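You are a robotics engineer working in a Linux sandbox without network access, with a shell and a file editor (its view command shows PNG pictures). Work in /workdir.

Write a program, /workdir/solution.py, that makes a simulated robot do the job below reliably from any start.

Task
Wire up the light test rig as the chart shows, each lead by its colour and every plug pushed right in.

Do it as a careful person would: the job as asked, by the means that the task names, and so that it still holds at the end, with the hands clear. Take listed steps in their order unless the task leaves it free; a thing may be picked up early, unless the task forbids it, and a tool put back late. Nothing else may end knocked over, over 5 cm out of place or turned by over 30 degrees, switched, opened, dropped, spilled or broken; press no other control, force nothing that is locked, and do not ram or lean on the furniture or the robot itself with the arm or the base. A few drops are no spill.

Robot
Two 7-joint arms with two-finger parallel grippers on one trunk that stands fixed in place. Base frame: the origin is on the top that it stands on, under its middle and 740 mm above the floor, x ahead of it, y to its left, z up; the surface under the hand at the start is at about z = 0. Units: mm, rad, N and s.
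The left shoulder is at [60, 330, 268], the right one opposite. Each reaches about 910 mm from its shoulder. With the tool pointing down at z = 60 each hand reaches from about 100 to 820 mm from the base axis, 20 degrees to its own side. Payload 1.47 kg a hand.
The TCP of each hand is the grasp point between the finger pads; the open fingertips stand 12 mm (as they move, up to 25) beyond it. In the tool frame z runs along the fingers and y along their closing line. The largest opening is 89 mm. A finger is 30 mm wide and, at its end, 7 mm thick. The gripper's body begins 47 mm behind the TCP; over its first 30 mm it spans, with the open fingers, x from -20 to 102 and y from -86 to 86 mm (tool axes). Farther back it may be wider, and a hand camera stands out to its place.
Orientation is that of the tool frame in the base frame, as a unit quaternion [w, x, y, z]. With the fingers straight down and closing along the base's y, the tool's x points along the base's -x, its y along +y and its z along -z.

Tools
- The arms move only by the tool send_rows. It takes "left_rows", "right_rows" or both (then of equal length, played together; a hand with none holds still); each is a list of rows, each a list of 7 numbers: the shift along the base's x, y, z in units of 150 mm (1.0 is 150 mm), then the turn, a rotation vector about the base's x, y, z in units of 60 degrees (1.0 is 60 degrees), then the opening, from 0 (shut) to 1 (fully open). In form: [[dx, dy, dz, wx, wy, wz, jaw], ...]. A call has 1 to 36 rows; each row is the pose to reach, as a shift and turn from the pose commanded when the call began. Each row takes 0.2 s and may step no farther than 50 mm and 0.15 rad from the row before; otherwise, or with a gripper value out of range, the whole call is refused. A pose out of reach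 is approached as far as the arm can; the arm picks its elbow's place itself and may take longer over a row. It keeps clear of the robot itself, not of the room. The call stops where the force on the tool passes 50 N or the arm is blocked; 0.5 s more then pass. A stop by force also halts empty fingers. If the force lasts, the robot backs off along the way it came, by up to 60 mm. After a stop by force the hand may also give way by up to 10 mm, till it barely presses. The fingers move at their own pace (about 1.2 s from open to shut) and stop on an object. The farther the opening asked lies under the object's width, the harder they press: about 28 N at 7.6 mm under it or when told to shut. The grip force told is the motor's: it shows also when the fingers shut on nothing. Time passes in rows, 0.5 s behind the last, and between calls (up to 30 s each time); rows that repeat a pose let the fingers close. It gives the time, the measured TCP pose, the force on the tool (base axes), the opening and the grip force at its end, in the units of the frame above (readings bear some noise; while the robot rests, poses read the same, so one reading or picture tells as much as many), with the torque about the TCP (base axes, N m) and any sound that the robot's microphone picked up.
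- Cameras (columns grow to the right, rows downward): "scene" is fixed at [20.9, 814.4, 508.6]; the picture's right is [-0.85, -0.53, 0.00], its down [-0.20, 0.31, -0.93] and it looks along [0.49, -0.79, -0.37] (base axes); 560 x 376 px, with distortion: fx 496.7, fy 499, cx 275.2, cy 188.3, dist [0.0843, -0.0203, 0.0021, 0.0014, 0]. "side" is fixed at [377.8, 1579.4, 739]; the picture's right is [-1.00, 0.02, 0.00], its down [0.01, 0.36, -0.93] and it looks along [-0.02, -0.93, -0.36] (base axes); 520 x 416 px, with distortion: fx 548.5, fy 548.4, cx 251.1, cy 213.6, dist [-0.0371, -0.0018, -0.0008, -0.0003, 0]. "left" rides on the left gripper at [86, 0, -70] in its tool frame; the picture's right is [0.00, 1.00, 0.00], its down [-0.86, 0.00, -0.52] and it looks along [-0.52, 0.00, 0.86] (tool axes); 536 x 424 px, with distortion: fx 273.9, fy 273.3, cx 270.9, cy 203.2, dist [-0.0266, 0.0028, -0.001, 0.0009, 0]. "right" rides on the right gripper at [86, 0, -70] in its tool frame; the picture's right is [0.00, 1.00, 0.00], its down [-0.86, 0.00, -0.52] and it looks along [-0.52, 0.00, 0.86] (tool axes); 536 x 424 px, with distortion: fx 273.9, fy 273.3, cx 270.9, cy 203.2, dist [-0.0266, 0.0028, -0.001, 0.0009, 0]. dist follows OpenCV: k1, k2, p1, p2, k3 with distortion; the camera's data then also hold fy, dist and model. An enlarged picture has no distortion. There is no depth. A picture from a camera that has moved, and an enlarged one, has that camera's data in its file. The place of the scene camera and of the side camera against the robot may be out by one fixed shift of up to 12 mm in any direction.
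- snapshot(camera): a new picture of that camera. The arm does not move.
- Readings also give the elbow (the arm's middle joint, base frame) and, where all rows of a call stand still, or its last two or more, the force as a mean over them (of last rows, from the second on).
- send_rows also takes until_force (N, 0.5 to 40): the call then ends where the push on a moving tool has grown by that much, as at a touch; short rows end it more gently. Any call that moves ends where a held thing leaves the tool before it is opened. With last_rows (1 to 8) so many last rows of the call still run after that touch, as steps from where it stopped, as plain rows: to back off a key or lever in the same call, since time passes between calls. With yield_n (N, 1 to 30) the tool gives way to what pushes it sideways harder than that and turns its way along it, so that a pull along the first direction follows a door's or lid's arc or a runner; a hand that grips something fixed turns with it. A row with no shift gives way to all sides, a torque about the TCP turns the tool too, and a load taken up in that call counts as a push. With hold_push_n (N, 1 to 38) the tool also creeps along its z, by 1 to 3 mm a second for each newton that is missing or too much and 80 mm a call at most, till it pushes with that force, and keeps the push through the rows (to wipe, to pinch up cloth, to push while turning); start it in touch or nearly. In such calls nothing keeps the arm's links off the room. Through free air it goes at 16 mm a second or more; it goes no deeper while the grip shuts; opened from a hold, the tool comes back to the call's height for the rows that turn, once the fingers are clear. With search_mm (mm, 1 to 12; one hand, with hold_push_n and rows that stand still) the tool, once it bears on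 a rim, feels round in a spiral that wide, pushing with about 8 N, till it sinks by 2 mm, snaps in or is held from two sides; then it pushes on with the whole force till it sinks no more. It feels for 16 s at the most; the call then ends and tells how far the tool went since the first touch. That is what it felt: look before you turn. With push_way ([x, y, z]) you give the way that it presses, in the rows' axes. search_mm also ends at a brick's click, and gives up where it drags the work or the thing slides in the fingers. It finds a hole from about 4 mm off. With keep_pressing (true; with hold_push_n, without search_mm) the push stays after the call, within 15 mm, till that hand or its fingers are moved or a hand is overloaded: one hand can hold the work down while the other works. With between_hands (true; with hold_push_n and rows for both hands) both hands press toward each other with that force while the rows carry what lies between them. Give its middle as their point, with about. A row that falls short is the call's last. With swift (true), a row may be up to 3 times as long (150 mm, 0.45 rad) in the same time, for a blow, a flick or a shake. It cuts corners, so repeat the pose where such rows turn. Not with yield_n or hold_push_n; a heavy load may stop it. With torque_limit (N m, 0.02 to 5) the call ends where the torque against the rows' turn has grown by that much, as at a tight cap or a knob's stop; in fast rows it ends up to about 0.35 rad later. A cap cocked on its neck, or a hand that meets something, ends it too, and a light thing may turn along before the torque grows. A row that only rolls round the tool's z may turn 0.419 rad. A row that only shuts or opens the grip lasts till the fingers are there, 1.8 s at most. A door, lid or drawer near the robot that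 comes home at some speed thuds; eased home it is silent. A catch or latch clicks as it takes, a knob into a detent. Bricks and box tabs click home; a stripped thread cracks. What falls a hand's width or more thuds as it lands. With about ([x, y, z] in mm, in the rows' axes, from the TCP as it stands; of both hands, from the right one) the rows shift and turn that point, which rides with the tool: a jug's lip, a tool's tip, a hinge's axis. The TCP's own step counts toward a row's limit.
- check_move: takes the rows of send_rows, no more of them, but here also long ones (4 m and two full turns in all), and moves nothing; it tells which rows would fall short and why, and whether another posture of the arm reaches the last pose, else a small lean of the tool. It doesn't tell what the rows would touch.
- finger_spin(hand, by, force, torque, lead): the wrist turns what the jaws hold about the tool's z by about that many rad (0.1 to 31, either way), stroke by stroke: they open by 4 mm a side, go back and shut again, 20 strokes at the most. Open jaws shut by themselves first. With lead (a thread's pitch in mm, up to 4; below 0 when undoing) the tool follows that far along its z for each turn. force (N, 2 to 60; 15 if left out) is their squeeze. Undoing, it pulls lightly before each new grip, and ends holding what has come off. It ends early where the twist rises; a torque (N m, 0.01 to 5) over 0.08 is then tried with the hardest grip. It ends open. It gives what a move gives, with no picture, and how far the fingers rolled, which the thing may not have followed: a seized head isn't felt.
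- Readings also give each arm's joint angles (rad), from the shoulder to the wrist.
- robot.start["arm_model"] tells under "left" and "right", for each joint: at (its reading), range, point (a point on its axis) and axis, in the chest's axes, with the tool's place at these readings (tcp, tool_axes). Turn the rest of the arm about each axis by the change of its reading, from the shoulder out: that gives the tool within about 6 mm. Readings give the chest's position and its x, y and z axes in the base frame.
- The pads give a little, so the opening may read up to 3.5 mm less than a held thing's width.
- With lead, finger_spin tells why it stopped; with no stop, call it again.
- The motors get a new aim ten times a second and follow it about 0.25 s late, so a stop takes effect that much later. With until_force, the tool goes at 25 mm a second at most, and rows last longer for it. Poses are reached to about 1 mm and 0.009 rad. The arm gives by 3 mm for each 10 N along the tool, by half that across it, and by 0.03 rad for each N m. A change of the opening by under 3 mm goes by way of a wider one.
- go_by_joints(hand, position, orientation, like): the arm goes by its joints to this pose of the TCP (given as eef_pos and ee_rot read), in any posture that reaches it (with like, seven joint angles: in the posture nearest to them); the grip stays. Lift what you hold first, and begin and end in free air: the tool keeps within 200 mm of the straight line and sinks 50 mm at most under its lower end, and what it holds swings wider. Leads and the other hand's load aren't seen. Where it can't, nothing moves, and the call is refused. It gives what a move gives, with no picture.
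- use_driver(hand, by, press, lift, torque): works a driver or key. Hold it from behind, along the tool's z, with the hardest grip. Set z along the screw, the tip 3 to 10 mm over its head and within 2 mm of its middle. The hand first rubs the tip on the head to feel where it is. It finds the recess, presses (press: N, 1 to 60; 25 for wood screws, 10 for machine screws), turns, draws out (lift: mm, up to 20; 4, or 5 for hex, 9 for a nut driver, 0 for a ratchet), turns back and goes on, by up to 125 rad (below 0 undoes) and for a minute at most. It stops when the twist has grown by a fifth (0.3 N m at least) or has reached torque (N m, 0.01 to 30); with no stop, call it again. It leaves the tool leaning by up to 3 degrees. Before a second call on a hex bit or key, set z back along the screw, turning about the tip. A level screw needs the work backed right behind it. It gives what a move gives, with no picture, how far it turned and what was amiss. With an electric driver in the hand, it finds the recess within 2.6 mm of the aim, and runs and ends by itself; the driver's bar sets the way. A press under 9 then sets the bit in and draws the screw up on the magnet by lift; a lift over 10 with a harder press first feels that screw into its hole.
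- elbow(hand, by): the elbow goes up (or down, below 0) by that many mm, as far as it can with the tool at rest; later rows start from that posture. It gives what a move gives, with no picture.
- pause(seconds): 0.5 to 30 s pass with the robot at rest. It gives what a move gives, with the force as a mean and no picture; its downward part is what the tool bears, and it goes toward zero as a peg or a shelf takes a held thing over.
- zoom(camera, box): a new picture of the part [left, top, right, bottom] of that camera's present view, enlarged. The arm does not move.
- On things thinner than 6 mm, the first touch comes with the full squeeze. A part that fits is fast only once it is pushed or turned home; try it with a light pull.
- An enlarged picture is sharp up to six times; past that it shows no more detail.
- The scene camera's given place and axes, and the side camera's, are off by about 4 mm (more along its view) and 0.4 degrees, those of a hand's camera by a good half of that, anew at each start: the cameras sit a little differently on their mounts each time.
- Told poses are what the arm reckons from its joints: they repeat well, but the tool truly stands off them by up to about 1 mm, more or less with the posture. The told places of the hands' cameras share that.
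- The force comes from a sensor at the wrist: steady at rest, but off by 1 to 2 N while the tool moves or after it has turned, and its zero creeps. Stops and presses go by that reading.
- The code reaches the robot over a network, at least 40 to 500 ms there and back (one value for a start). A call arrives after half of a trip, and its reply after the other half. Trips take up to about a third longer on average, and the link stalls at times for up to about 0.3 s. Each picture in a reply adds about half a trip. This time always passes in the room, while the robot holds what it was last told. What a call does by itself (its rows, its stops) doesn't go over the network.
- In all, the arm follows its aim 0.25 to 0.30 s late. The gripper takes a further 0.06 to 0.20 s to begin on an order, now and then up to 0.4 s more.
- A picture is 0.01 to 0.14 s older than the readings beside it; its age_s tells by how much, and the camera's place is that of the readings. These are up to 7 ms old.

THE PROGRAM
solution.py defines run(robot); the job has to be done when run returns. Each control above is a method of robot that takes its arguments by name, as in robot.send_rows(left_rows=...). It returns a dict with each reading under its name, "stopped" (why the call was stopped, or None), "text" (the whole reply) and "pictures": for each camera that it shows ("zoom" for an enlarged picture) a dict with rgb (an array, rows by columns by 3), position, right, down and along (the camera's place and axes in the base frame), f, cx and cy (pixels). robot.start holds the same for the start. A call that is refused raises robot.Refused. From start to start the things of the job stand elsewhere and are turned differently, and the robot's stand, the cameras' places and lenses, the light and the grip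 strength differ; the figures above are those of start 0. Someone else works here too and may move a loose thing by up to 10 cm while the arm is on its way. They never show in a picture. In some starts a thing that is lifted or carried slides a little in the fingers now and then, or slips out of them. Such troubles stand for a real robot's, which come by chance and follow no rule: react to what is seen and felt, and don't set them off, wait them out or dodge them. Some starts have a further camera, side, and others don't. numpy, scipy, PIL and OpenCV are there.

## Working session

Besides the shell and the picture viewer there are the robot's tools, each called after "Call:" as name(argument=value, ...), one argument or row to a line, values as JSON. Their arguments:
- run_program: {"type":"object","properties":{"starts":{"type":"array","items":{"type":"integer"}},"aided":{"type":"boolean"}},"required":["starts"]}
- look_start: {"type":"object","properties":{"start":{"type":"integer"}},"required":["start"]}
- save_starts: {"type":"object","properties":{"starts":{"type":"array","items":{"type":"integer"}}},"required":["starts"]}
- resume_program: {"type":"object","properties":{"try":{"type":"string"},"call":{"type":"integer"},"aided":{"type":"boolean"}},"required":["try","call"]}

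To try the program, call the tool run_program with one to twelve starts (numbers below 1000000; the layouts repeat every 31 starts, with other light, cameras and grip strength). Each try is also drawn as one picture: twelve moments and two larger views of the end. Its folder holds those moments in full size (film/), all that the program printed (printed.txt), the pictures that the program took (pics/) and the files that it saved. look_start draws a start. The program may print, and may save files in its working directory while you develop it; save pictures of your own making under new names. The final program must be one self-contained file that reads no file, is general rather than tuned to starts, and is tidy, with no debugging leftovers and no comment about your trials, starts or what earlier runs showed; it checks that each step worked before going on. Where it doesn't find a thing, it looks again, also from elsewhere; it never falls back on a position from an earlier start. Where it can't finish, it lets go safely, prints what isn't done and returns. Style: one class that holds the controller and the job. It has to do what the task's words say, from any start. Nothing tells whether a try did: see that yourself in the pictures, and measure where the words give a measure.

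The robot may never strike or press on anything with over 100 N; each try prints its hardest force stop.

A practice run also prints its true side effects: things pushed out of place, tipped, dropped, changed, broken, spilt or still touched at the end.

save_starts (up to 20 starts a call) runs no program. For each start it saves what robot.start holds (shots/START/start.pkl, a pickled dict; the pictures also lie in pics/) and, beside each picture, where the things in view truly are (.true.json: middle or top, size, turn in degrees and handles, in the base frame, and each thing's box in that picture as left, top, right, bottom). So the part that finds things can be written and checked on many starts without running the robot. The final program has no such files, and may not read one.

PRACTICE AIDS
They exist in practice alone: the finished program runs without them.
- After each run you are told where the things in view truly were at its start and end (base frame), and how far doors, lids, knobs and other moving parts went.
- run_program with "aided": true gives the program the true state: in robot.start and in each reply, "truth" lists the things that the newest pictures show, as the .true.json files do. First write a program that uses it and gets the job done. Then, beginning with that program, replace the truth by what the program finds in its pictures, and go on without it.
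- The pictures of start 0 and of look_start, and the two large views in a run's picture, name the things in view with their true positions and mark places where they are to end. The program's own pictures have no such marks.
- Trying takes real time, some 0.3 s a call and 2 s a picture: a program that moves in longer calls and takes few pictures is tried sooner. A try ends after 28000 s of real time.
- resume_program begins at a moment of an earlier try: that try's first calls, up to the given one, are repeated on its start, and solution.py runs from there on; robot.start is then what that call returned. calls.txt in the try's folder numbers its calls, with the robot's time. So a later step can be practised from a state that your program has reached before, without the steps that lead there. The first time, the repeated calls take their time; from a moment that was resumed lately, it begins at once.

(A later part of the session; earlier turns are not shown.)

```bash
cd /workdir && cat dev/p1.py dev/p2.py
```

```text
"""Wire up the light test rig as its chart shows.

The hands look down on the bench to find the row of instruments, read the chart and locate the
sockets. Each plug is then pinched by its barrel, lined up by the hand's camera and pushed in
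until it snaps and sits flush. A plug that cannot be pinched where it lies is first laid in the clear.

A pose is [x, y, z, yaw, tilt, roll] (mm, degrees) of the grip point between the fingertips. Yaw is
where a held plug points, tilt swings the fingers toward its pin, roll turns the hand about its axis.
"""
import itertools
from types import SimpleNamespace as Item

import cv2
import numpy as np
from scipy import ndimage, signal
from scipy.sparse.csgraph import dijkstra
from scipy.spatial import cKDTree
from scipy.spatial.transform import Rotation

HANDS = ("left", "right")
AHEAD, LEFT, UP = np.eye(3)
DOWN = np.diag([-1.0, 1.0, -1.0])

# Joint angles of a raised arm: overlooking the bench, and ready to come down with the elbow on top or to either side.
PARK = np.array([0.12, -0.07, 0.0, 0.93, 0.15, 2.58, -2.76])
READY = np.array([[0.0, -0.1, 0.0, 1.1, 0.0, 2.14, 0.0], [-0.9, -0.25, 0.9, 1.1, 0.0, 2.14, 0.0],
                  [0.9, -0.25, -0.9, 1.1, 0.0, 2.14, 0.0]])
FLANGE, REACH = 266.0, 715.0

# The gripper and how it holds a plug; the edges are those of an open fingertip, in the tool frame.
FULL_OPEN, PINCH_OPEN = 88.8, 25.0
GRIP_DEPTH, TIP_BEYOND_GRIP, BARREL_BEYOND_GRIP = 19.5, 5.5, 7.0
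TILT, HOVER, PUSH_FORCE = 6.0, 100.0, 18.0
ROLLS, SOCKET_ROLLS = (0, 5, -5, 10, -10, 15, -15), (0, -12, 12, -24, 24)
LAYING_TURNS = (0, 45, -45, 90, -90)
FINGERTIP_EDGES = (((11.3, 44.7, 11.6), (-11.0, 44.7, 11.6)), ((15.3, 45.9, 10.3), (15.3, 50.5, 10.3)),
                   ((-14.4, 44.7, 7.0), (-14.4, 44.7, -20.0)), ((16.5, 51.1, 7.0), (16.5, 51.1, -2.0)))

# The rig and its plugs; depths count from the instruments' fronts.
BOX_HEIGHT = 104.0
SPHERE_SOCKET, SPHERE_DEPTH, SPHERE_HEIGHT, SPHERE_RADIUS = 6, 143.0, 255.0, 130.0
CHART_DEPTH, CHART_LEAN = 140.0, 20.0
DOTS_DEPTH, DOTS_HEIGHT, DOTS_FROM_FIRST_SOCKET, DOT_RADIUS = 203.0, 283.0, 93.0, 7.5
TRAY_BEYOND_FIRST_SOCKET, LOOP_REACH = 62.0, 200.0
SOCKETS, SOCKET_HEIGHT, RING_RADII = 10, 42.0, (6.25, 9.08)
BARREL_RADIUS, BARREL_HALF, CHAMFER = 6.9, 14.0, 1.2
RIMS = ((14.0, 6.9), (14.0, 6.9), (-12.8, 6.9), (-14.0, 5.8), (-14.0, 4.2))
PIN_LENGTH = {"red": 9.5, "yellow": 9.5, "blue": 14.0, "black": 14.0}

# Colours as (log red/green, log blue/green).
COLOURS = tuple(PIN_LENGTH)
TINTS = {"bench": (-0.45, -0.06), "red": (1.0, -0.07), "yellow": (0.22, -1.15), "blue": (-0.48, 0.55),
         "black": (-0.03, 0.0)}
THIN_TINTS = {"red": (0.45, -0.07), "yellow": (0.05, -0.6)}


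class WiringJob:
    """The arms' controller, the vision and the job itself."""

    class Setback(Exception):
        """A step did not work out; the job looks again and carries on from what it sees."""

    def __init__(self, robot):
        self.robot = robot
        self.state = robot.start
        self.aim = {hand: self.tool(hand) for hand in HANDS}
        self.opening = {hand: FULL_OPEN for hand in HANDS}
        self.arms = {hand: self.arm_model(robot.start, hand) for hand in HANDS}
        self.face = None
        self.sockets, self.wiring, self.attempts = [], [], []
        self.lens_shift = {hand: np.zeros(3) for hand in HANDS}
        self.cameras = {}
        self.bumps = self.idle = 0

    # ------------------------------------------------------------------ poses and kinematics

    @staticmethod
    def heading(yaw):
        return np.array([np.cos(np.radians(yaw)), np.sin(np.radians(yaw)), 0.0])

    @staticmethod
    def yaw_of(way):
        return np.degrees(np.arctan2(way[1], way[0]))

    @staticmethod
    def wrap(angle):
        return (angle + 180.0) % 360.0 - 180.0

    @staticmethod
    def shifted(pose, shift):
        return np.r_[pose[:3] + shift, pose[3:]]

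    @staticmethod
    def turned(pose, turn):
        return pose + [0, 0, 0, turn, 0, 0]

    def drawn_back(self, pose, distance):
        return self.shifted(pose, -distance * self.frame(pose)[1][:, 2])

    @staticmethod
    def frame(pose):
        """The TCP and the tool's axes at a pose."""
        axes = Rotation.from_euler("ZXY", [pose[3], pose[5], -pose[4]], degrees=True).as_matrix() @ DOWN
        return pose[:3] - GRIP_DEPTH * axes[:, 2], axes

    @staticmethod
    def pose_of(tcp, axes):
        yaw, roll, pitch = Rotation.from_matrix(axes @ DOWN).as_euler("ZXY", degrees=True)
        return np.r_[tcp + GRIP_DEPTH * axes[:, 2], yaw, -pitch, roll]

    def tool(self, hand):
        """The measured TCP and tool axes."""
        axes = Rotation.from_quat(np.roll(self.state[hand + "_ee_rot"], -1)).as_matrix()
        return np.array(self.state[hand + "_eef_pos"], float), axes

    def pose(self, hand):
        return self.pose_of(*self.tool(hand))

    def joints(self, hand):
        return np.array(self.state[hand + "_joint angles"], float)

    @staticmethod
    def arm_model(start, hand):
        model, chest = start["arm_model"][hand], np.array(start["chest position"])
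        axis = np.array(model["axis"], float)
        return Item(at=np.array(model["at"]), limits=np.array(model["range"]).T,
                    point=np.array(model["point"]) + chest, axis=axis / np.linalg.norm(axis, axis=1)[:, None],
                    tcp=np.array(model["tcp"]) + chest, tool_axes=np.array(model["tool_axes"]).T)

    def forward(self, hand, joints):
        """The TCP, the tool's axes, and a point and the axis of each joint."""
        arm = self.arms[hand]
        turn, shift = np.eye(3), np.zeros(3)
        points, axes = np.empty((7, 3)), np.empty((7, 3))
        for k, spin in enumerate(arm.axis * (joints - arm.at)[:, None]):
            points[k], axes[k] = turn @ arm.point[k] + shift, turn @ arm.axis[k]
            turn = turn @ cv2.Rodrigues(spin)[0]
            shift = points[k] - turn @ arm.point[k]
        return turn @ arm.tcp + shift, turn @ arm.tool_axes, points, axes

    def inverse(self, hand, joints, pose):
        """The joints that reach a nearby pose with the least motion, as the arm does; None if none do."""
        goal, goal_axes = self.frame(pose)
        low, high = self.arms[hand].limits
        for _ in range(8):
            tcp, tool_axes, points, axes = self.forward(hand, joints)
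            error = np.r_[(goal - tcp) / 1000, cv2.Rodrigues(goal_axes @ tool_axes.T)[0].ravel()]
            if np.abs(error).max() < 1e-3:
                return joints
            jacobian = np.vstack([np.cross(axes, tcp - points).T / 1000, axes.T])
            step = jacobian.T @ np.linalg.solve(jacobian @ jacobian.T + 1e-4 * np.eye(6), error)
            joints = np.clip(joints + step, low, high)
        return None

    # ------------------------------------------------------------------ keeping clear of the room

    @staticmethod
    def hand_balls(tcp, axes, opening):
        """Balls (x, y, z, radius) that cover the hand above its fingertips."""
        half = [(x, opening / 2 + 9.5, z, 3) for x in (-12.5, 12.5) for z in (11, -15)]
        half += [(0, 43 + 0.43 * opening, -42 - 0.2 * opening, 10), (-12, 38, -59, 13), (12, 38, -59, 13),
                 (0, 18, -84, 36), (0, 12, -125, 38), (0, 0, -175, 42), (0, 42, -162, 12),
                 (-52, 15, -86, 5), (-52, 15, -114, 5), (93, 0, -82, 22), (0, 0, -240, 54)]
        balls = np.vstack([half, np.multiply(half, [1, -1, 1, 1])])
        return np.c_[tcp + balls[:, :3] @ axes.T, balls[:, 3]]

    def balls(self, hand, joints, opening):
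        """Balls in the base frame that cover the hand and the wrist, and those that cover the arm."""
        tcp, tool_axes, points, axes = self.forward(hand, joints)
        elbow, wrist = points[3], points[5]
        back, outer = axes[4] * np.sign(axes[4] @ (elbow - wrist)), axes * np.sign(points[0][1])
        near = [(wrist, 50), (wrist + 46 * outer[5], 47), (wrist + 65 * back + 50 * outer[5], 47)]
        arm = [(wrist + 125 * back + 20 * outer[5], 50), (wrist + 195 * back, 52), (points[2], 58), (elbow, 56),
               (elbow + 65 * outer[3], 56), (elbow - 90 * back + 55 * outer[3], 56), (elbow - 150 * back, 54)]
        near, arm = (np.array([[*centre, radius + 6 * self.bumps] for centre, radius in part]) for part in (near, arm))
        return np.vstack([self.hand_balls(tcp, tool_axes, opening), near]), arm

    def depth(self, points):
        """How far points lie behind the instruments' front faces."""
        return (points - self.face.point) @ self.face.inward

    def room_gap(self, balls):
        """The least gap between the balls and the mast, the instruments, the chart and the wall."""
        centres, (x, y, z, radius) = balls[:, :3], balls.T

        def outside(*sides):
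            return np.linalg.norm(np.maximum(sides, 0), axis=0) + np.minimum(np.max(sides, axis=0), 0)

        gaps = [outside(np.hypot(x, y) - 54, z - 65), outside(abs(x) - 82, abs(y) - 26, z - 130),
                outside(x - 35 + 0.2 * z, abs(y) - 25)]
        if self.face is not None:
            depth, along = self.depth(centres), centres @ self.face.along
            beside = along - (self.sockets[SPHERE_SOCKET].point @ self.face.along if self.sockets else along)
            gaps += [outside(-depth, z - BOX_HEIGHT), CHART_DEPTH + 0.3 * (z - BOX_HEIGHT) - depth, along - self.face.wall,
                     np.linalg.norm([depth - SPHERE_DEPTH, beside, z - SPHERE_HEIGHT], axis=0) - SPHERE_RADIUS]
        return np.min(np.min(gaps, axis=0) - radius)

    def fits(self, pose, opening):
        """Whether there is room for a hand at this pose."""
        return self.room_gap(self.hand_balls(*self.frame(pose), opening)) > 3

    def gap(self, hand, joints, opening, other):
        """The least gap between this arm and the room, the arms' columns and the other arm's balls."""
        near, arm = self.balls(hand, joints, opening)
        both = np.vstack([near, arm])
        columns = np.array([self.arms[h].point[0][:2] for h in HANDS])
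        to_columns = np.linalg.norm(near[:, None, :2] - columns, axis=2).min(axis=1)
        to_columns = np.hypot(to_columns, np.maximum(near[:, 2] - 280, 0)) - 62 - near[:, 3]
        to_other = np.linalg.norm(both[:, None, :3] - other[:, :3], axis=2) - both[:, 3:] - other[:, 3]
        return min(self.room_gap(both), to_columns.min(), to_other.min())

    def other_balls(self, hand):
        other = HANDS[1 - HANDS.index(hand)]
        return np.vstack(self.balls(other, self.joints(other), self.opening[other]))

    @staticmethod
    def steps(start, waypoints, pace=44.0):
        """Poses one row apart along straight legs; the steps shorten near the table."""
        poses = [np.asarray(start, float)]
        for goal in waypoints:
            begin, leg = poses[-1], goal - poses[-1]
            shares = np.linspace(0, 1, 41)
            stride = np.minimum(pace, 12 + 0.35 * np.maximum(begin[2] + shares[1:] * leg[2], 0))
            rate = np.maximum(np.linalg.norm(leg[:3]) / stride, (np.linalg.norm(leg[3:]) + 0.4 * abs(leg[4])) / 8.0)
            rows = np.r_[0, np.cumsum(rate + 1e-6) / 40]
            marks = np.linspace(0, rows[-1], int(np.ceil(rows[-1])) + 1)[1:]
            poses += [begin + share * leg for share in np.interp(marks, rows, shares)]
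        return poses[1:]

    def rehearse(self, hand, start, joints, waypoints, opening, caution):
        """Play a path through the arm's model, with wider margins for more caution.
        Gives its cost and end, or None if it is not safe."""
        other, (low, high) = self.other_balls(hand), self.arms[hand].limits
        gaps, cost = [self.gap(hand, joints, opening, other)], 0.0
        least_room = min(0.02 + 0.08 * caution, np.minimum(joints - low, high - joints).min() - 0.01)
        for pose in self.steps(start, waypoints):
            reached = self.inverse(hand, joints, pose)
            if reached is None:
                return None
            room, swing = np.minimum(reached - low, high - reached).min(), np.abs(reached - joints).max()
            gaps.append(self.gap(hand, reached, opening, other))
            if room < least_room or swing > 0.8 - 0.3 * caution or gaps[-1] < min(1.5 + 1.5 * caution, gaps[0] - 1):
                return None
            cost += 1 + 10 * max(swing - 0.25, 0) + 10 * max(0.2 - room, 0) + 0.2 * max(20 - gaps[-1], 0)
            joints = reached
        if min(gaps) < min(7 + 7 * caution, gaps[0] - 2, gaps[-1] - 2):
            return None
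        return Item(ready=None, start=start, waypoints=list(waypoints), end=waypoints[-1], joints=joints, cost=cost)

    def detours(self, hand, begin, end):
        """Sets of waypoints between two poses, the plainest first. A long, low way arches over the leads."""
        middle = (begin + end) / 2
        outward = (middle[:3] - self.arms[hand].point[0]) * [1, 1, 0]
        if middle[2] > 140 or np.linalg.norm(end[:3] - begin[:3]) < 160:
            yield []
        middle[2] = max(middle[2], 140)
        for shift in (-30 * AHEAD, 70 * outward / np.linalg.norm(outward), -90 * AHEAD):
            yield [self.shifted(middle, shift)]
        yield [self.shifted(pose, [-70, 0, 20]) for pose in (begin, end)]

    def route(self, hand, goals, opening, after=None, lead_in=(), allowed=None, direct=False):
        """A safe path through lead_in and on through goals, or None if there is none. It begins where the hand is,
        or where the route `after` ends."""
        start, joints = (self.pose(hand), self.joints(hand)) if after is None else (after.end, after.joints)
        shoulder = self.arms[hand].point[0]
        if not all(self.fits(goal, opening) and np.linalg.norm(self.drawn_back(goal, FLANGE)[:3] - shoulder) < REACH
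                   for goal in goals):
            return None
        begin = lead_in[-1] if len(lead_in) else start
        turn = self.wrap(goals[0][3] - begin[3])
        for turn in [turn] if abs(turn) < 145 else [turn, turn - np.copysign(360, turn)]:
            ahead = [self.turned(goal, begin[3] + turn - goals[0][3]) for goal in goals]
            for via in [[]] if direct else self.detours(hand, begin, ahead[0]):
                waypoints = [*lead_in, *via, *ahead]
                if allowed is None or all(allowed(pose) for pose in self.steps(start, waypoints)):
                    path = self.rehearse(hand, start, joints, waypoints, opening, caution=after is not None)
                    if path is not None:
                        return path
        return None

    def ready_postures(self, hand, pose):
        """Raised postures in line with a pose, from which the arm can come down to it."""
        arm = self.arms[hand]
        way, sense = self.drawn_back(pose, FLANGE)[:3] - arm.point[0], arm.axis[0][2]
        bearing = np.arctan2(way[1], way[0])
        roll = np.radians(self.wrap(180 - sense * (pose[3] - np.degrees(bearing))))
        for posture, roll in itertools.product(READY, [roll] if abs(roll) < 2.6 else np.copysign(2.6, [roll, -roll])):
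            joints = posture + [sense * bearing, 0, 0, 0, 0, 0, roll]
            yield Item(joints=joints, end=self.pose_of(*self.forward(hand, joints)[:2]))

    def can_swing(self, hand, start, end):
        """Whether there is room to turn the joints evenly from one posture to another."""
        other = self.other_balls(hand)
        postures = np.linspace(start, end, int(np.abs(end - start).max() / 0.15) + 2)
        gaps = [self.gap(hand, joints, FULL_OPEN, other) for joints in postures]
        return min(gaps) > min(15, gaps[0] - 2)

    def descents(self, hand, goals, opening):
        """The ways for a raised arm to swing to a ready posture and come down through goals."""
        for ready in self.ready_postures(hand, goals[0]):
            path = self.route(hand, goals, opening, ready)
            if path and self.can_swing(hand, self.joints(hand), ready.joints):
                path.ready = ready.joints
                yield path

    # ------------------------------------------------------------------ moving

    def rows_to(self, hand, poses):
        tcp, axes = self.aim[hand]
        return [np.r_[(goal - tcp) / 150, Rotation.from_matrix(goal_axes @ axes.T).as_rotvec(degrees=True) / 60,
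                      self.opening[hand] / FULL_OPEN].tolist() for goal, goal_axes in map(self.frame, poses)]

    def send(self, hand, poses, **options):
        """Play poses as rows and keep track of the commanded pose. Gives why it stopped, or None."""
        for first in range(0, len(poses), 36):
            part = poses[first:first + 36]
            self.state = self.robot.send_rows(**{hand + "_rows": self.rows_to(hand, part)}, **options)
            self.aim[hand] = self.frame(part[-1])
            self.bumps += "blocked" in (self.state["stopped"] or "")
            short = np.linalg.norm(self.tool(hand)[0] - self.aim[hand][0]) > 8
            if self.state["stopped"] or short or "hold_push_n" in options:
                self.aim[hand] = self.tool(hand)
                return self.state["stopped"] or ("the arm fell short" if short else None)
        return None

    def move(self, hand, start, waypoints, pace, **options):
        """Go through waypoints whose yaw counts on from that of start, a pose near the present one."""
        aim = self.pose_of(*self.aim[hand])
        aim[3] = start[3] + self.wrap(aim[3] - start[3])
        return self.send(hand, self.steps(aim, waypoints, pace), **options)

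    def nudge(self, hand, pose, pace=20.0, **options):
        """A short straight move."""
        return self.move(hand, pose, [pose], pace, **options)

    def follow(self, hand, path, pace=44.0, legs=None):
        """Follow a path, or so many of its legs."""
        if path is None:
            raise self.Setback(f"no safe way for the {hand} arm")
        if path.ready is not None:
            self.swing(hand, path.ready)
        stop = self.move(hand, path.start, path.waypoints[:legs], pace)
        if stop:
            raise self.Setback(stop)

    def go(self, hand, pose):
        """Take an empty hand to a pose, by way of a raised posture unless it is low and there is a way across."""
        path = self.pose(hand)[2] < 480 and self.route(hand, [pose], self.opening[hand])
        if not path:
            self.park(hand)
            path = next(self.descents(hand, [pose], self.opening[hand]), None)
        self.follow(hand, path)

    def set_opening(self, hand, opening):
        self.opening[hand] = opening
        self.send(hand, [self.pose_of(*self.aim[hand])])

    def swing(self, hand, joints):
        """Go to a posture by the joints, in free air."""
        tcp, axes = self.forward(hand, joints)[:2]
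        if np.abs(joints - self.joints(hand)).max() < 0.2 and np.linalg.norm(tcp - self.tool(hand)[0]) < 5:
            return
        if not self.can_swing(hand, self.joints(hand), joints):
            raise self.Setback(f"no room to swing the {hand} arm")
        self.state = self.robot.go_by_joints(hand=hand, position=tcp.tolist(), like=joints.tolist(),
                                             orientation=np.roll(Rotation.from_matrix(axes).as_quat(), 1).tolist())
        self.aim[hand] = self.tool(hand) if self.state["stopped"] else (tcp, axes)
        if self.state["stopped"]:
            raise self.Setback(self.state["stopped"])

    def park(self, hand):
        """Take an empty hand up to where it overlooks the bench."""
        pose, opening = self.pose(hand), self.opening[hand]
        if pose[2] < 480:
            lifts = [[self.drawn_back(pose, 50)], [self.shifted(pose, 50 * UP)]] if pose[2] < 70 else [[]]
            exits = [ready.end for ready in self.ready_postures(hand, pose)]
            exits += [self.shifted(pose, shift) for shift in ((-80, 0, 120), (0, 0, 120), (80, 0, 120))]
            paths = (self.route(hand, [end], opening, lead_in=lift) for lift in lifts for end in exits)
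            self.follow(hand, next((path for path in paths if path and self.can_swing(hand, path.joints, PARK)), None))
        self.swing(hand, PARK)

    # ------------------------------------------------------------------ pictures

    @staticmethod
    def project(view, points):
        x, y, z = np.moveaxis((points - view.position) @ view.axes, -1, 0)
        x, y = x / np.maximum(z, 1), y / np.maximum(z, 1)
        k1, k2, p1, p2, k3 = view.dist
        r2 = x * x + y * y
        gain = 1 + r2 * (k1 + r2 * (k2 + r2 * k3)) + 2 * p1 * y + 2 * p2 * x
        return np.stack([x * gain + p2 * r2, y * gain + p1 * r2], axis=-1) * view.focal + view.centre

    @staticmethod
    def sample(image, pixels):
        """The image's values at a grid of pixels; NaN outside it."""
        return cv2.remap(image, pixels.astype(np.float32), None, cv2.INTER_LINEAR, borderValue=(np.nan,) * 3)

    def view_of(self, hand, picture):
        """A hand camera's picture as log intensities, with the camera's corrected place."""
        dist = picture.get("dist")
        return Item(image=np.log(picture["rgb"].astype(np.float32) + 4),
                    position=picture["position"] + self.tool(hand)[1] @ self.lens_shift[hand],
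                    axes=np.array([picture[name] for name in ("right", "down", "along")]).T,
                    focal=np.array([picture["f"], picture.get("fy") or picture["f"]]),
                    centre=np.array([picture["cx"], picture["cy"]]), dist=np.zeros(5) if dist is None else dist)

    def snapshot(self, hand):
        return self.view_of(hand, self.robot.snapshot(camera=hand)["pictures"][hand])

    def look(self, hand, points, margin=0.0):
        """An enlarged picture of the points and what lies within margin of them."""
        camera, (tcp, axes) = self.cameras[hand], self.tool(hand)
        spokes = margin * np.vstack([camera.axes.T[:2], -camera.axes.T[:2]])
        pixels = self.project(camera, (((np.atleast_2d(points) - tcp) @ axes)[:, None] + spokes).reshape(-1, 3))
        size = np.array(camera.image.shape[1::-1])
        low, high = np.clip(pixels.min(axis=0), 0, size), np.clip(pixels.max(axis=0), 0, size)
        half = size * np.clip(np.max((high - low) / size), 1 / 6, 1) / 2
        middle = np.clip((low + high) / 2, half, size - half)
        reply = self.robot.zoom(camera=hand, box=np.rint(np.r_[middle - half, middle + half]).astype(int).tolist())
        return self.view_of(hand, reply["pictures"]["zoom"])

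    def trace(self, view, lines):
        """The middle and the normal of each piece of these polylines, in a picture."""
        begins = self.project(view, np.vstack([line[:-1] for line in lines]))
        run = self.project(view, np.vstack([line[1:] for line in lines])) - begins
        return begins + run / 2, run[:, ::-1] * [1, -1] / (np.linalg.norm(run, axis=1, keepdims=True) + 1e-9)

    def fit(self, view, image, model, spread, knee):
        """Vary a model's parameters about zero until the lines that it draws lie on edges in the image.
        Gives them and the share of the lines that was found; an edge whose slope is knee counts half."""
        trials = np.random.default_rng(0).normal(size=(500, len(spread)))
        trials[0] = 0
        results = []
        for best in trials[:14]:
            for scale in 0.6 * 0.45 ** np.arange(5):
                pixels, normals = self.trace(view, model(best * spread))
                slopes = np.array([((self.trace(view, model((best + step) * spread))[0] - pixels) * normals).sum(1)
                                   for step in scale * np.eye(len(spread))])
                sway = np.linalg.norm(slopes, axis=0).max()
                offsets = np.arange(-int(3 * sway) - 6, int(3 * sway) + 7)
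                profiles = np.atleast_3d(self.sample(image, pixels[:, None] + offsets[:, None] * normals[:, None]))
                edges = np.linalg.norm(ndimage.gaussian_filter1d(profiles, 1.2, axis=1, order=1), axis=2)
                edges = ndimage.gaussian_filter1d(np.nan_to_num(edges / (edges + knee)), 0.6 + sway / 10)
                places = np.stack(np.broadcast_arrays(trials @ slopes - offsets[0], np.arange(len(pixels))), -1)
                tried = best + scale * trials
                scores = np.nan_to_num(self.sample(edges, places)).mean(axis=1) * np.exp(-0.01 * (tried ** 2).sum(1))
                best = tried[scores.argmax()]
            results.append((best * spread, scores.max()))
        return max(results, key=lambda result: result[1])

    @staticmethod
    def shading(view):
        """A picture's intensities on a scale that keeps the grain of its dark parts small."""
        return np.log(cv2.GaussianBlur(np.exp(view.image), (0, 0), 0.8) + 15)

    @staticmethod
    def circles(image, radii):
        """How well edges follow circles of these radii (pixels) about each pixel, up to 1."""
        smooth = ndimage.gaussian_filter(image, (1.0, 1.0, 0))
        edges = np.nan_to_num(((np.gradient(smooth, axis=1) + 1j * np.gradient(smooth, axis=0)) ** 2).sum(axis=2))
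        span = np.arange(-int(max(radii)) - 3, int(max(radii)) + 4)
        offset = span + 1j * span[:, None]
        weight = sum(np.exp(-(abs(offset) - radius) ** 2 / 2) for radius in radii)
        kernel = weight / weight.sum() * np.exp(-2j * np.angle(offset))
        return signal.fftconvolve(edges / (abs(edges) + 0.03 ** 2), kernel, mode="same").real

    @staticmethod
    def peaks(score, size, least):
        """The row and column of each local maximum over least, the best first."""
        found = np.argwhere((score == ndimage.maximum_filter(score, size)) & (score > least))
        return [tuple(place) for place in found[np.argsort(-score[tuple(found.T)])]]

    @staticmethod
    def arc(centre, first, second, radius, begin=0.0, end=360.0):
        angles = np.radians(np.linspace(begin, end, int(abs(end - begin) / 10) + 1))[:, None]
        return centre + radius * (np.cos(angles) * first + np.sin(angles) * second)

    def calibrate(self, hand):
        """Find how far the camera sits from its told place, from where it shows the open fingertips."""
        lines = [np.linspace(begin, end, 9) * [1, side, 1] for side in (1, -1) for begin, end in FINGERTIP_EDGES]
        shifts, self.lens_shift[hand] = [], np.zeros(3)
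        for nod in (0.7, 0.35, 1.0, 0.0):
            self.swing(hand, PARK - [0, 0, 0, 0, 0, nod, 0])
            camera, (tcp, axes) = self.snapshot(hand), self.tool(hand)
            camera.position, camera.axes = (camera.position - tcp) @ axes, axes.T @ camera.axes
            brightness = camera.image.max(axis=2)
            pads = self.sample(brightness, self.project(camera, np.array([[[0, 45, -8], [0, -45, -8]]]))).max()
            shift, found = self.fit(camera, np.clip(brightness - pads, 0, 0.9),
                                    lambda shift: [line - shift for line in lines], [2.5, 2.5, 2.5], 0.05)
            self.note("lens", hand, nod, shift, found)
            shifts += [shift] if found > 0.55 else []
            if len(shifts) == 2:
                break
        self.lens_shift[hand] = np.mean(shifts or [np.zeros(3)], axis=0)
        camera.position += self.lens_shift[hand]
        self.cameras[hand] = camera
        self.park(hand)
```

```bash
cd /workdir && cat dev/p3.py
```

```text
    @staticmethod
    def grid(origin, down, rows, across, columns):
        return origin + rows[:, None, None] * down + columns[:, None] * across

    def flatten(self, view, grid):
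        return self.sample(view.image, self.project(view, grid))

    @staticmethod
    def tint_gap(image, tint):
        return np.linalg.norm(image[..., [0, 2]] - image[..., 1:2] - np.float32(tint), axis=-1)

    def balanced(self, image):
        """The image scaled so that the bench has its usual tint and a green level of zero."""
        bench = image[self.tint_gap(image, TINTS["bench"]) < 0.25]
        if len(bench) < 100:
            raise self.Setback("the bench is not in view")
        return image - np.median(bench, axis=0) + np.float32([TINTS["bench"][0], 0, TINTS["bench"][1]])

    def likeness(self, image):
        """For each colour, how much each pixel of a balanced map of the bench (1 mm a pixel) has it, 0 to 1."""
        def vote(tint):
            return np.exp(-self.tint_gap(image, tint).astype(float) ** 2 / 0.06)

        votes = {name: vote(tint) + vote(THIN_TINTS.get(name, tint)) for name, tint in TINTS.items()}
        total = sum(votes.values())
        shares = {name: np.nan_to_num(votes[name] / total).astype(np.float32) for name in COLOURS}
        level = ndimage.gaussian_filter(np.nan_to_num(image.max(axis=2)), 0.7)
        neutral = shares.pop("black") * np.clip(1 - 4 * level, 0, 1)
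        dark = np.clip(3 * (ndimage.grey_closing(np.minimum(level, 0.1), 25) - level) - 0.7, 0, 1)
        coloured = sum(shares.values())
        shares["black"] = np.maximum(neutral * (1 - ndimage.maximum_filter(coloured, 9)), dark * (1 - coloured))
        return shares

    # ------------------------------------------------------------------ finding the rig

    def find_face(self):
        """The line along which the bench ends at the instruments' fronts, and the wall that ends it on the right."""
        ground = self.grid(np.zeros(3), AHEAD, np.arange(200.0, 620, 2), LEFT, np.arange(-760.0, 460, 2))
        ends, seen = [], []
        for hand in HANDS:
            tint_gap = self.tint_gap(self.balanced(self.flatten(self.snapshot(hand), ground)), TINTS["bench"])
            bench = ndimage.grey_closing(~(tint_gap > 0.16), (15, 1))
            ends.append(ground[1:][bench[:-1] & ~bench[1:]])
            seen.append(ground[ndimage.binary_opening(tint_gap < 0.2, iterations=4)])
        ends, yaws, ranges = np.vstack(ends), np.arange(-15, 15.1, 0.25), np.arange(250.0, 600.0)
        votes = [np.histogram(ends @ self.heading(yaw), ranges)[0] for yaw in yaws]
        row, column = self.peaks(ndimage.gaussian_filter(np.array(votes, float), (1, 2)), 3, -1)[0]
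        inward, along = self.heading(yaws[row]), self.heading(yaws[row] + 90)
        self.face = Item(point=ranges[column] * inward, inward=inward, along=along, yaw=yaws[row],
                         wall=np.min(np.vstack(seen) @ along) + 8)
        self.note("face", self.face.point, self.face.yaw, self.face.wall)

    def facing(self, distance, along, height, tilt):
        """A pose that looks at the rig from a distance in front of it."""
        point = self.face.point - distance * self.face.inward + along * self.face.along + height * UP
        return np.r_[point, self.face.yaw, tilt, 0]

    def find_rings(self, view):
        """The centre and the clearness of each socket's ring in a picture of the instruments' fronts."""
        panel = self.grid(self.face.point, UP, SOCKET_HEIGHT + np.arange(-24, 24, 0.5),
                          self.face.along, view.position @ self.face.along + np.arange(-330, 330, 0.5))
        score = self.circles(self.flatten(view, panel), 2 * np.array(RING_RADII))
        rays = [(panel[place] - view.position, score[place]) for place in self.peaks(score, 81, 0.45)]
        return [Item(point=view.position + ray * (SOCKET_HEIGHT - view.position[2]) / ray[2], score=clearness)
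                for ray, clearness in rays]

    @staticmethod
    def distinct(finds, spacing):
        """The best of each group of finds that lie close together."""
        kept = []
        for find in sorted(finds, key=lambda find: -find.score):
            if all(np.linalg.norm(find.point - other.point) > spacing for other in kept):
                kept.append(find)
        return kept

    def find_sockets(self):
        """The sockets, from left to right."""
        rings = []
        for along in (160, -190, 60, -90, 220, -240):
            self.go("left", self.facing(100, along, 230, 8))
            rings = self.distinct(rings + self.find_rings(self.snapshot("left")), 30)
            if len(rings) >= SOCKETS:
                self.sockets = sorted(rings[:SOCKETS], key=lambda ring: -ring.point @ self.face.along)
                self.face.point += np.median([self.depth(ring.point) for ring in self.sockets]) * self.face.inward
                self.note("sockets", *[(ring.point, ring.score) for ring in self.sockets], len(rings))
                return
        raise self.Setback("not all sockets were found")

    def read_dots(self, view, middle):
        """The colour of each of the chart's dots, from left to right; None for a socket that stays free."""
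        slope = np.cos(np.radians(CHART_LEAN)) * UP + np.sin(np.radians(CHART_LEAN)) * self.face.inward
        image = self.flatten(view, self.grid(middle, slope, np.arange(-45, 45), -self.face.along, np.arange(-220, 220)))
        dots = self.peaks(self.circles(image, [DOT_RADIUS]), 21, 0.5)
        dots = sorted([dot for dot in dots if abs(dot[0] - dots[0][0]) < 8], key=lambda dot: dot[1])
        ink = ndimage.uniform_filter(np.nan_to_num(image - np.nanmedian(image, axis=(0, 1))), (5, 5, 1))
        return [min(COLOURS, key=lambda name: self.tint_gap(ink[dot], TINTS[name])) if ink[dot].min() < -0.4 else None
                for dot in dots]

    def read_chart(self):
        """Give each socket the colour of the lead that the chart draws to it."""
        along = self.sockets[0].point @ self.face.along - DOTS_FROM_FIRST_SOCKET
        middle = self.facing(-DOTS_DEPTH, along, DOTS_HEIGHT, 0)[:3]
        for aside, height in ((0, 400), (60, 430), (30, 370)):
            self.go("left", self.facing(min(120, self.face.point[0] - 300), min(along, 160) - aside, height, 45))
            colours = self.read_dots(self.look("left", middle + np.outer([-210, 210], self.face.along)), middle)
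            self.note("chart", colours)
            if len(colours) == SOCKETS and all(colours.count(colour) == 2 for colour in COLOURS):
                self.wiring = [Item(point=socket.point, number=number + 1, colour=colour, seated=False)
                               for number, (socket, colour) in enumerate(zip(self.sockets, colours)) if colour]
                return
        raise self.Setback("the chart could not be read")

    # ------------------------------------------------------------------ finding the leads

    def on_open_bench(self, points):
        """Whether points lie on the part of the bench that the leads may use."""
        along, (x, y) = points @ self.face.along, np.moveaxis(points, -1, 0)[:2]
        tray = self.sockets[0].point @ self.face.along + TRAY_BEYOND_FIRST_SOCKET
        return ((self.depth(points) < -3) & (along < tray) & (along > self.face.wall)
                & (np.hypot(x - 10, y) > 85) & (np.hypot(x - 55, abs(y) - 330) > 75))

    def match_plug(self, own, dark, place):
        """The score, place (row, column) and yaw of the plug that best explains the colour around a place."""
        def mean(image, lengths, widths):
            spots = centres[:, None, None] + turns[:, None] * np.add.outer(lengths, 1j * np.array(widths)).ravel()
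            values = self.sample(image, np.stack([spots.imag, spots.real], -1).reshape(len(centres), -1, 2))
            return np.nan_to_num(values).reshape(spots.shape).mean(axis=2)

        shifts, turns = np.arange(-7.5, 8, 1.5), np.exp(1j * np.radians(np.arange(0, 360, 5)))
        centres = np.add.outer(place[0] + shifts, 1j * (place[1] + shifts)).ravel()
        length = np.linspace(-12, 12, 7)
        barrel = (np.min([mean(own, length, (width,)) for width in (-4.5, 0, 4.5)], axis=0)
                  - 0.25 * mean(own, (-18, 18), (-6.5, 6.5)) - 0.5 * mean(own, length, (-10, 10)))
        tail = (mean(dark, (-17, -19, -21), (-2, 0, 2)) - mean(dark, (17, 19, 21), (-2, 0, 2))
                + mean(own, (-28, -31, -34), (-1.5, 0, 1.5)) - mean(own, (28, 31, 34), (-1.5, 0, 1.5)))
        scores = barrel + 0.2 * tail
        centre, turn = np.unravel_index(scores.argmax(), scores.shape)
        return scores.max(), np.array([centres[centre].real, centres[centre].imag]), np.angle(turns[turn], deg=True)

    def find_leads(self, view, corner, size):
        """The loose plugs on a patch of the bench, and for each colour the points that its lead covers."""
        ground = self.grid(np.r_[corner[:2], BARREL_RADIUS], AHEAD, np.arange(size[0]), LEFT, np.arange(size[1]))
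        shares, usable = self.likeness(self.balanced(self.flatten(view, ground))), self.on_open_bench(ground)
        plugs = []
        for colour in COLOURS:
            for place in self.peaks(ndimage.gaussian_filter(shares[colour], 4) * usable, 9, 0.5)[:25]:
                score, spot, yaw = self.match_plug(shares[colour], shares["black"], place)
                point = ground[0, 0] + np.r_[spot, 0]
                raised = point + (view.position - point) * (SOCKET_HEIGHT - point[2]) / (view.position[2] - point[2])
                seated = [socket for socket in self.wiring if socket.seated
                          and np.linalg.norm(raised + BARREL_HALF * self.face.inward - socket.point) < 14]
                if score > 0.55 and self.depth(point) < -6 and not seated:
                    plugs.append(Item(colour=colour, point=point, yaw=yaw, score=score))
        covered = {colour: ground[::2, ::2][((shares[colour] > 0.5) & usable)[::2, ::2]] for colour in COLOURS}
        return Item(plugs=self.distinct(plugs, 12), covered=covered)

    def survey_bench(self, turn):
        """What the raised hands see of the leads, each on its own side, with the arms turned inward by an angle."""
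        halves = []
        for hand, side in zip(HANDS, (1, -1)):
            self.swing(hand, PARK + [turn, 0, 0, 0, 0, 0, turn / 2])
            corner = np.array([50.0, min(-50 * side, 560 * side), 0])
            size = np.array([self.face.point[0] - 30, 610, 0])
            view = self.look(hand, corner + size * [[0, 0, 0], [0, 1, 0], [1, 0, 0], [1, 1, 0]])
            halves.append(self.find_leads(view, corner, size))
            self.park(hand)
        covered = {colour: np.vstack([half.covered[colour][side * half.covered[colour][:, 1] > 0]
                                      for half, side in zip(halves, (1, -1))]) for colour in COLOURS}
        plugs = self.distinct(halves[0].plugs + halves[1].plugs, 12)
        self.note("bench", *[(plug.colour, plug.point[:2], plug.yaw, plug.score) for plug in plugs])
        return Item(plugs=plugs, covered=covered)

    # ------------------------------------------------------------------ close looks

    def outline(self, view, centre, axis):
        """The outline that a plug's barrel shows to a camera."""
        sight = view.position - centre
        side = np.cross(axis, sight) / np.linalg.norm(np.cross(axis, sight))
        top = np.cross(side, axis) * np.copysign(1, -sight @ axis)
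        front, rear = (self.arc(centre + end * axis, np.sign(end) * top, side, BARREL_RADIUS, -90, 90)
                       for end in (BARREL_HALF, CHAMFER - BARREL_HALF))
        return [front, rear, np.linspace(front[0], rear[0], 15), np.linspace(front[-1], rear[-1], 15)]

    def rims(self, centre, axis, side):
        """The upper part of each rim of a plug, as seen from behind."""
        top = np.cross(axis, side)
        return [self.arc(centre + along * axis, top, side, radius, -60, 60)
                for along, radius in RIMS]

    def refine_plug(self, view, plug):
        """A lying plug's place and yaw from its outline."""
        def model(change):
            return self.outline(view, plug.point + change[:3], self.heading(plug.yaw + change[3]))

        tints = cv2.GaussianBlur(view.image[..., [0, 2]] - view.image[..., 1:2], (0, 0), 1.0)
        knee = 0.12 * np.linalg.norm(np.subtract(TINTS[plug.colour], TINTS["bench"]))
        change, found = self.fit(view, tints, model, [1.5, 1.5, 1.0, 4.0], knee)
        self.note("refine", plug.colour, plug.point, plug.yaw, plug.score, change, found)
        change[:3] += (view.position - plug.point) * -change[2] / (view.position[2] - plug.point[2])
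        return Item(colour=plug.colour, point=plug.point + change[:3], yaw=plug.yaw + change[3], score=plug.score)

    def see_hold(self, hand, hold):
        """How the plug now lies in the fingers, given how it lay before."""
        point, axes = self.pose(hand)[:3], self.tool(hand)[1]
        centre = point + axes @ hold.offset
        view = self.look(hand, centre, 22)
        sight = (centre - view.position) / np.linalg.norm(centre - view.position)
        ways = np.array([np.cross(sight, axes[:, 1]), axes[:, 1], sight])

        def model(change):
            return self.rims(centre + change[:3] @ ways, axes @ self.pin_way(hold.tilt + change[3]), axes[:, 1])

        change, found = self.fit(view, self.shading(view), model, [2.0, 0.6, 1.0, 5.0], 0.04)
        self.note("hold", hold.offset, change, found)
        return Item(offset=(centre + change[:3] @ ways - point) @ axes, tilt=hold.tilt + change[3], found=found)

    def see_socket(self, hand, socket):
        """A socket's centre as this hand's camera has it from close by."""
        view = self.look(hand, socket.point, 20)
        sight = (socket.point - view.position) / np.linalg.norm(socket.point - view.position)
        ways = np.array([self.face.along, UP, sight])

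        def model(change):
            return [self.arc(socket.point + change @ ways, UP, self.face.along, radius) for radius in RING_RADII]

        change, found = self.fit(view, self.shading(view), model, [2.5, 2.5, 1.5], 0.04)
        self.note("socket", socket.number, socket.point, socket.point + change @ ways, found)
        return socket.point + change @ ways, found

    def see_gap(self, hand, socket):
        """The gap between a socket and the barrel of the plug in it; None if it holds no plug."""
        inward, along = self.face.inward, self.face.along
        view = self.look(hand, socket.point - 16 * inward, 26)

        def plug(ring, change):
            axis = inward + change[1] * UP + change[2] * along
            return self.outline(view, ring - (BARREL_HALF + change[0]) * axis, axis)

        def model(change):
            ring = socket.point + change[:3]
            return [self.arc(ring, UP, along, RING_RADII[1], -110, 110)] * 2 + plug(ring, change[3:])

        change, found = self.fit(view, self.shading(view), model, [1.0, 1.0, 1.0, 2.0, 0.03, 0.03], 0.04)
        self.note("gap", socket.number, change, found)
        return change[3] if found > 0.35 else None
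```

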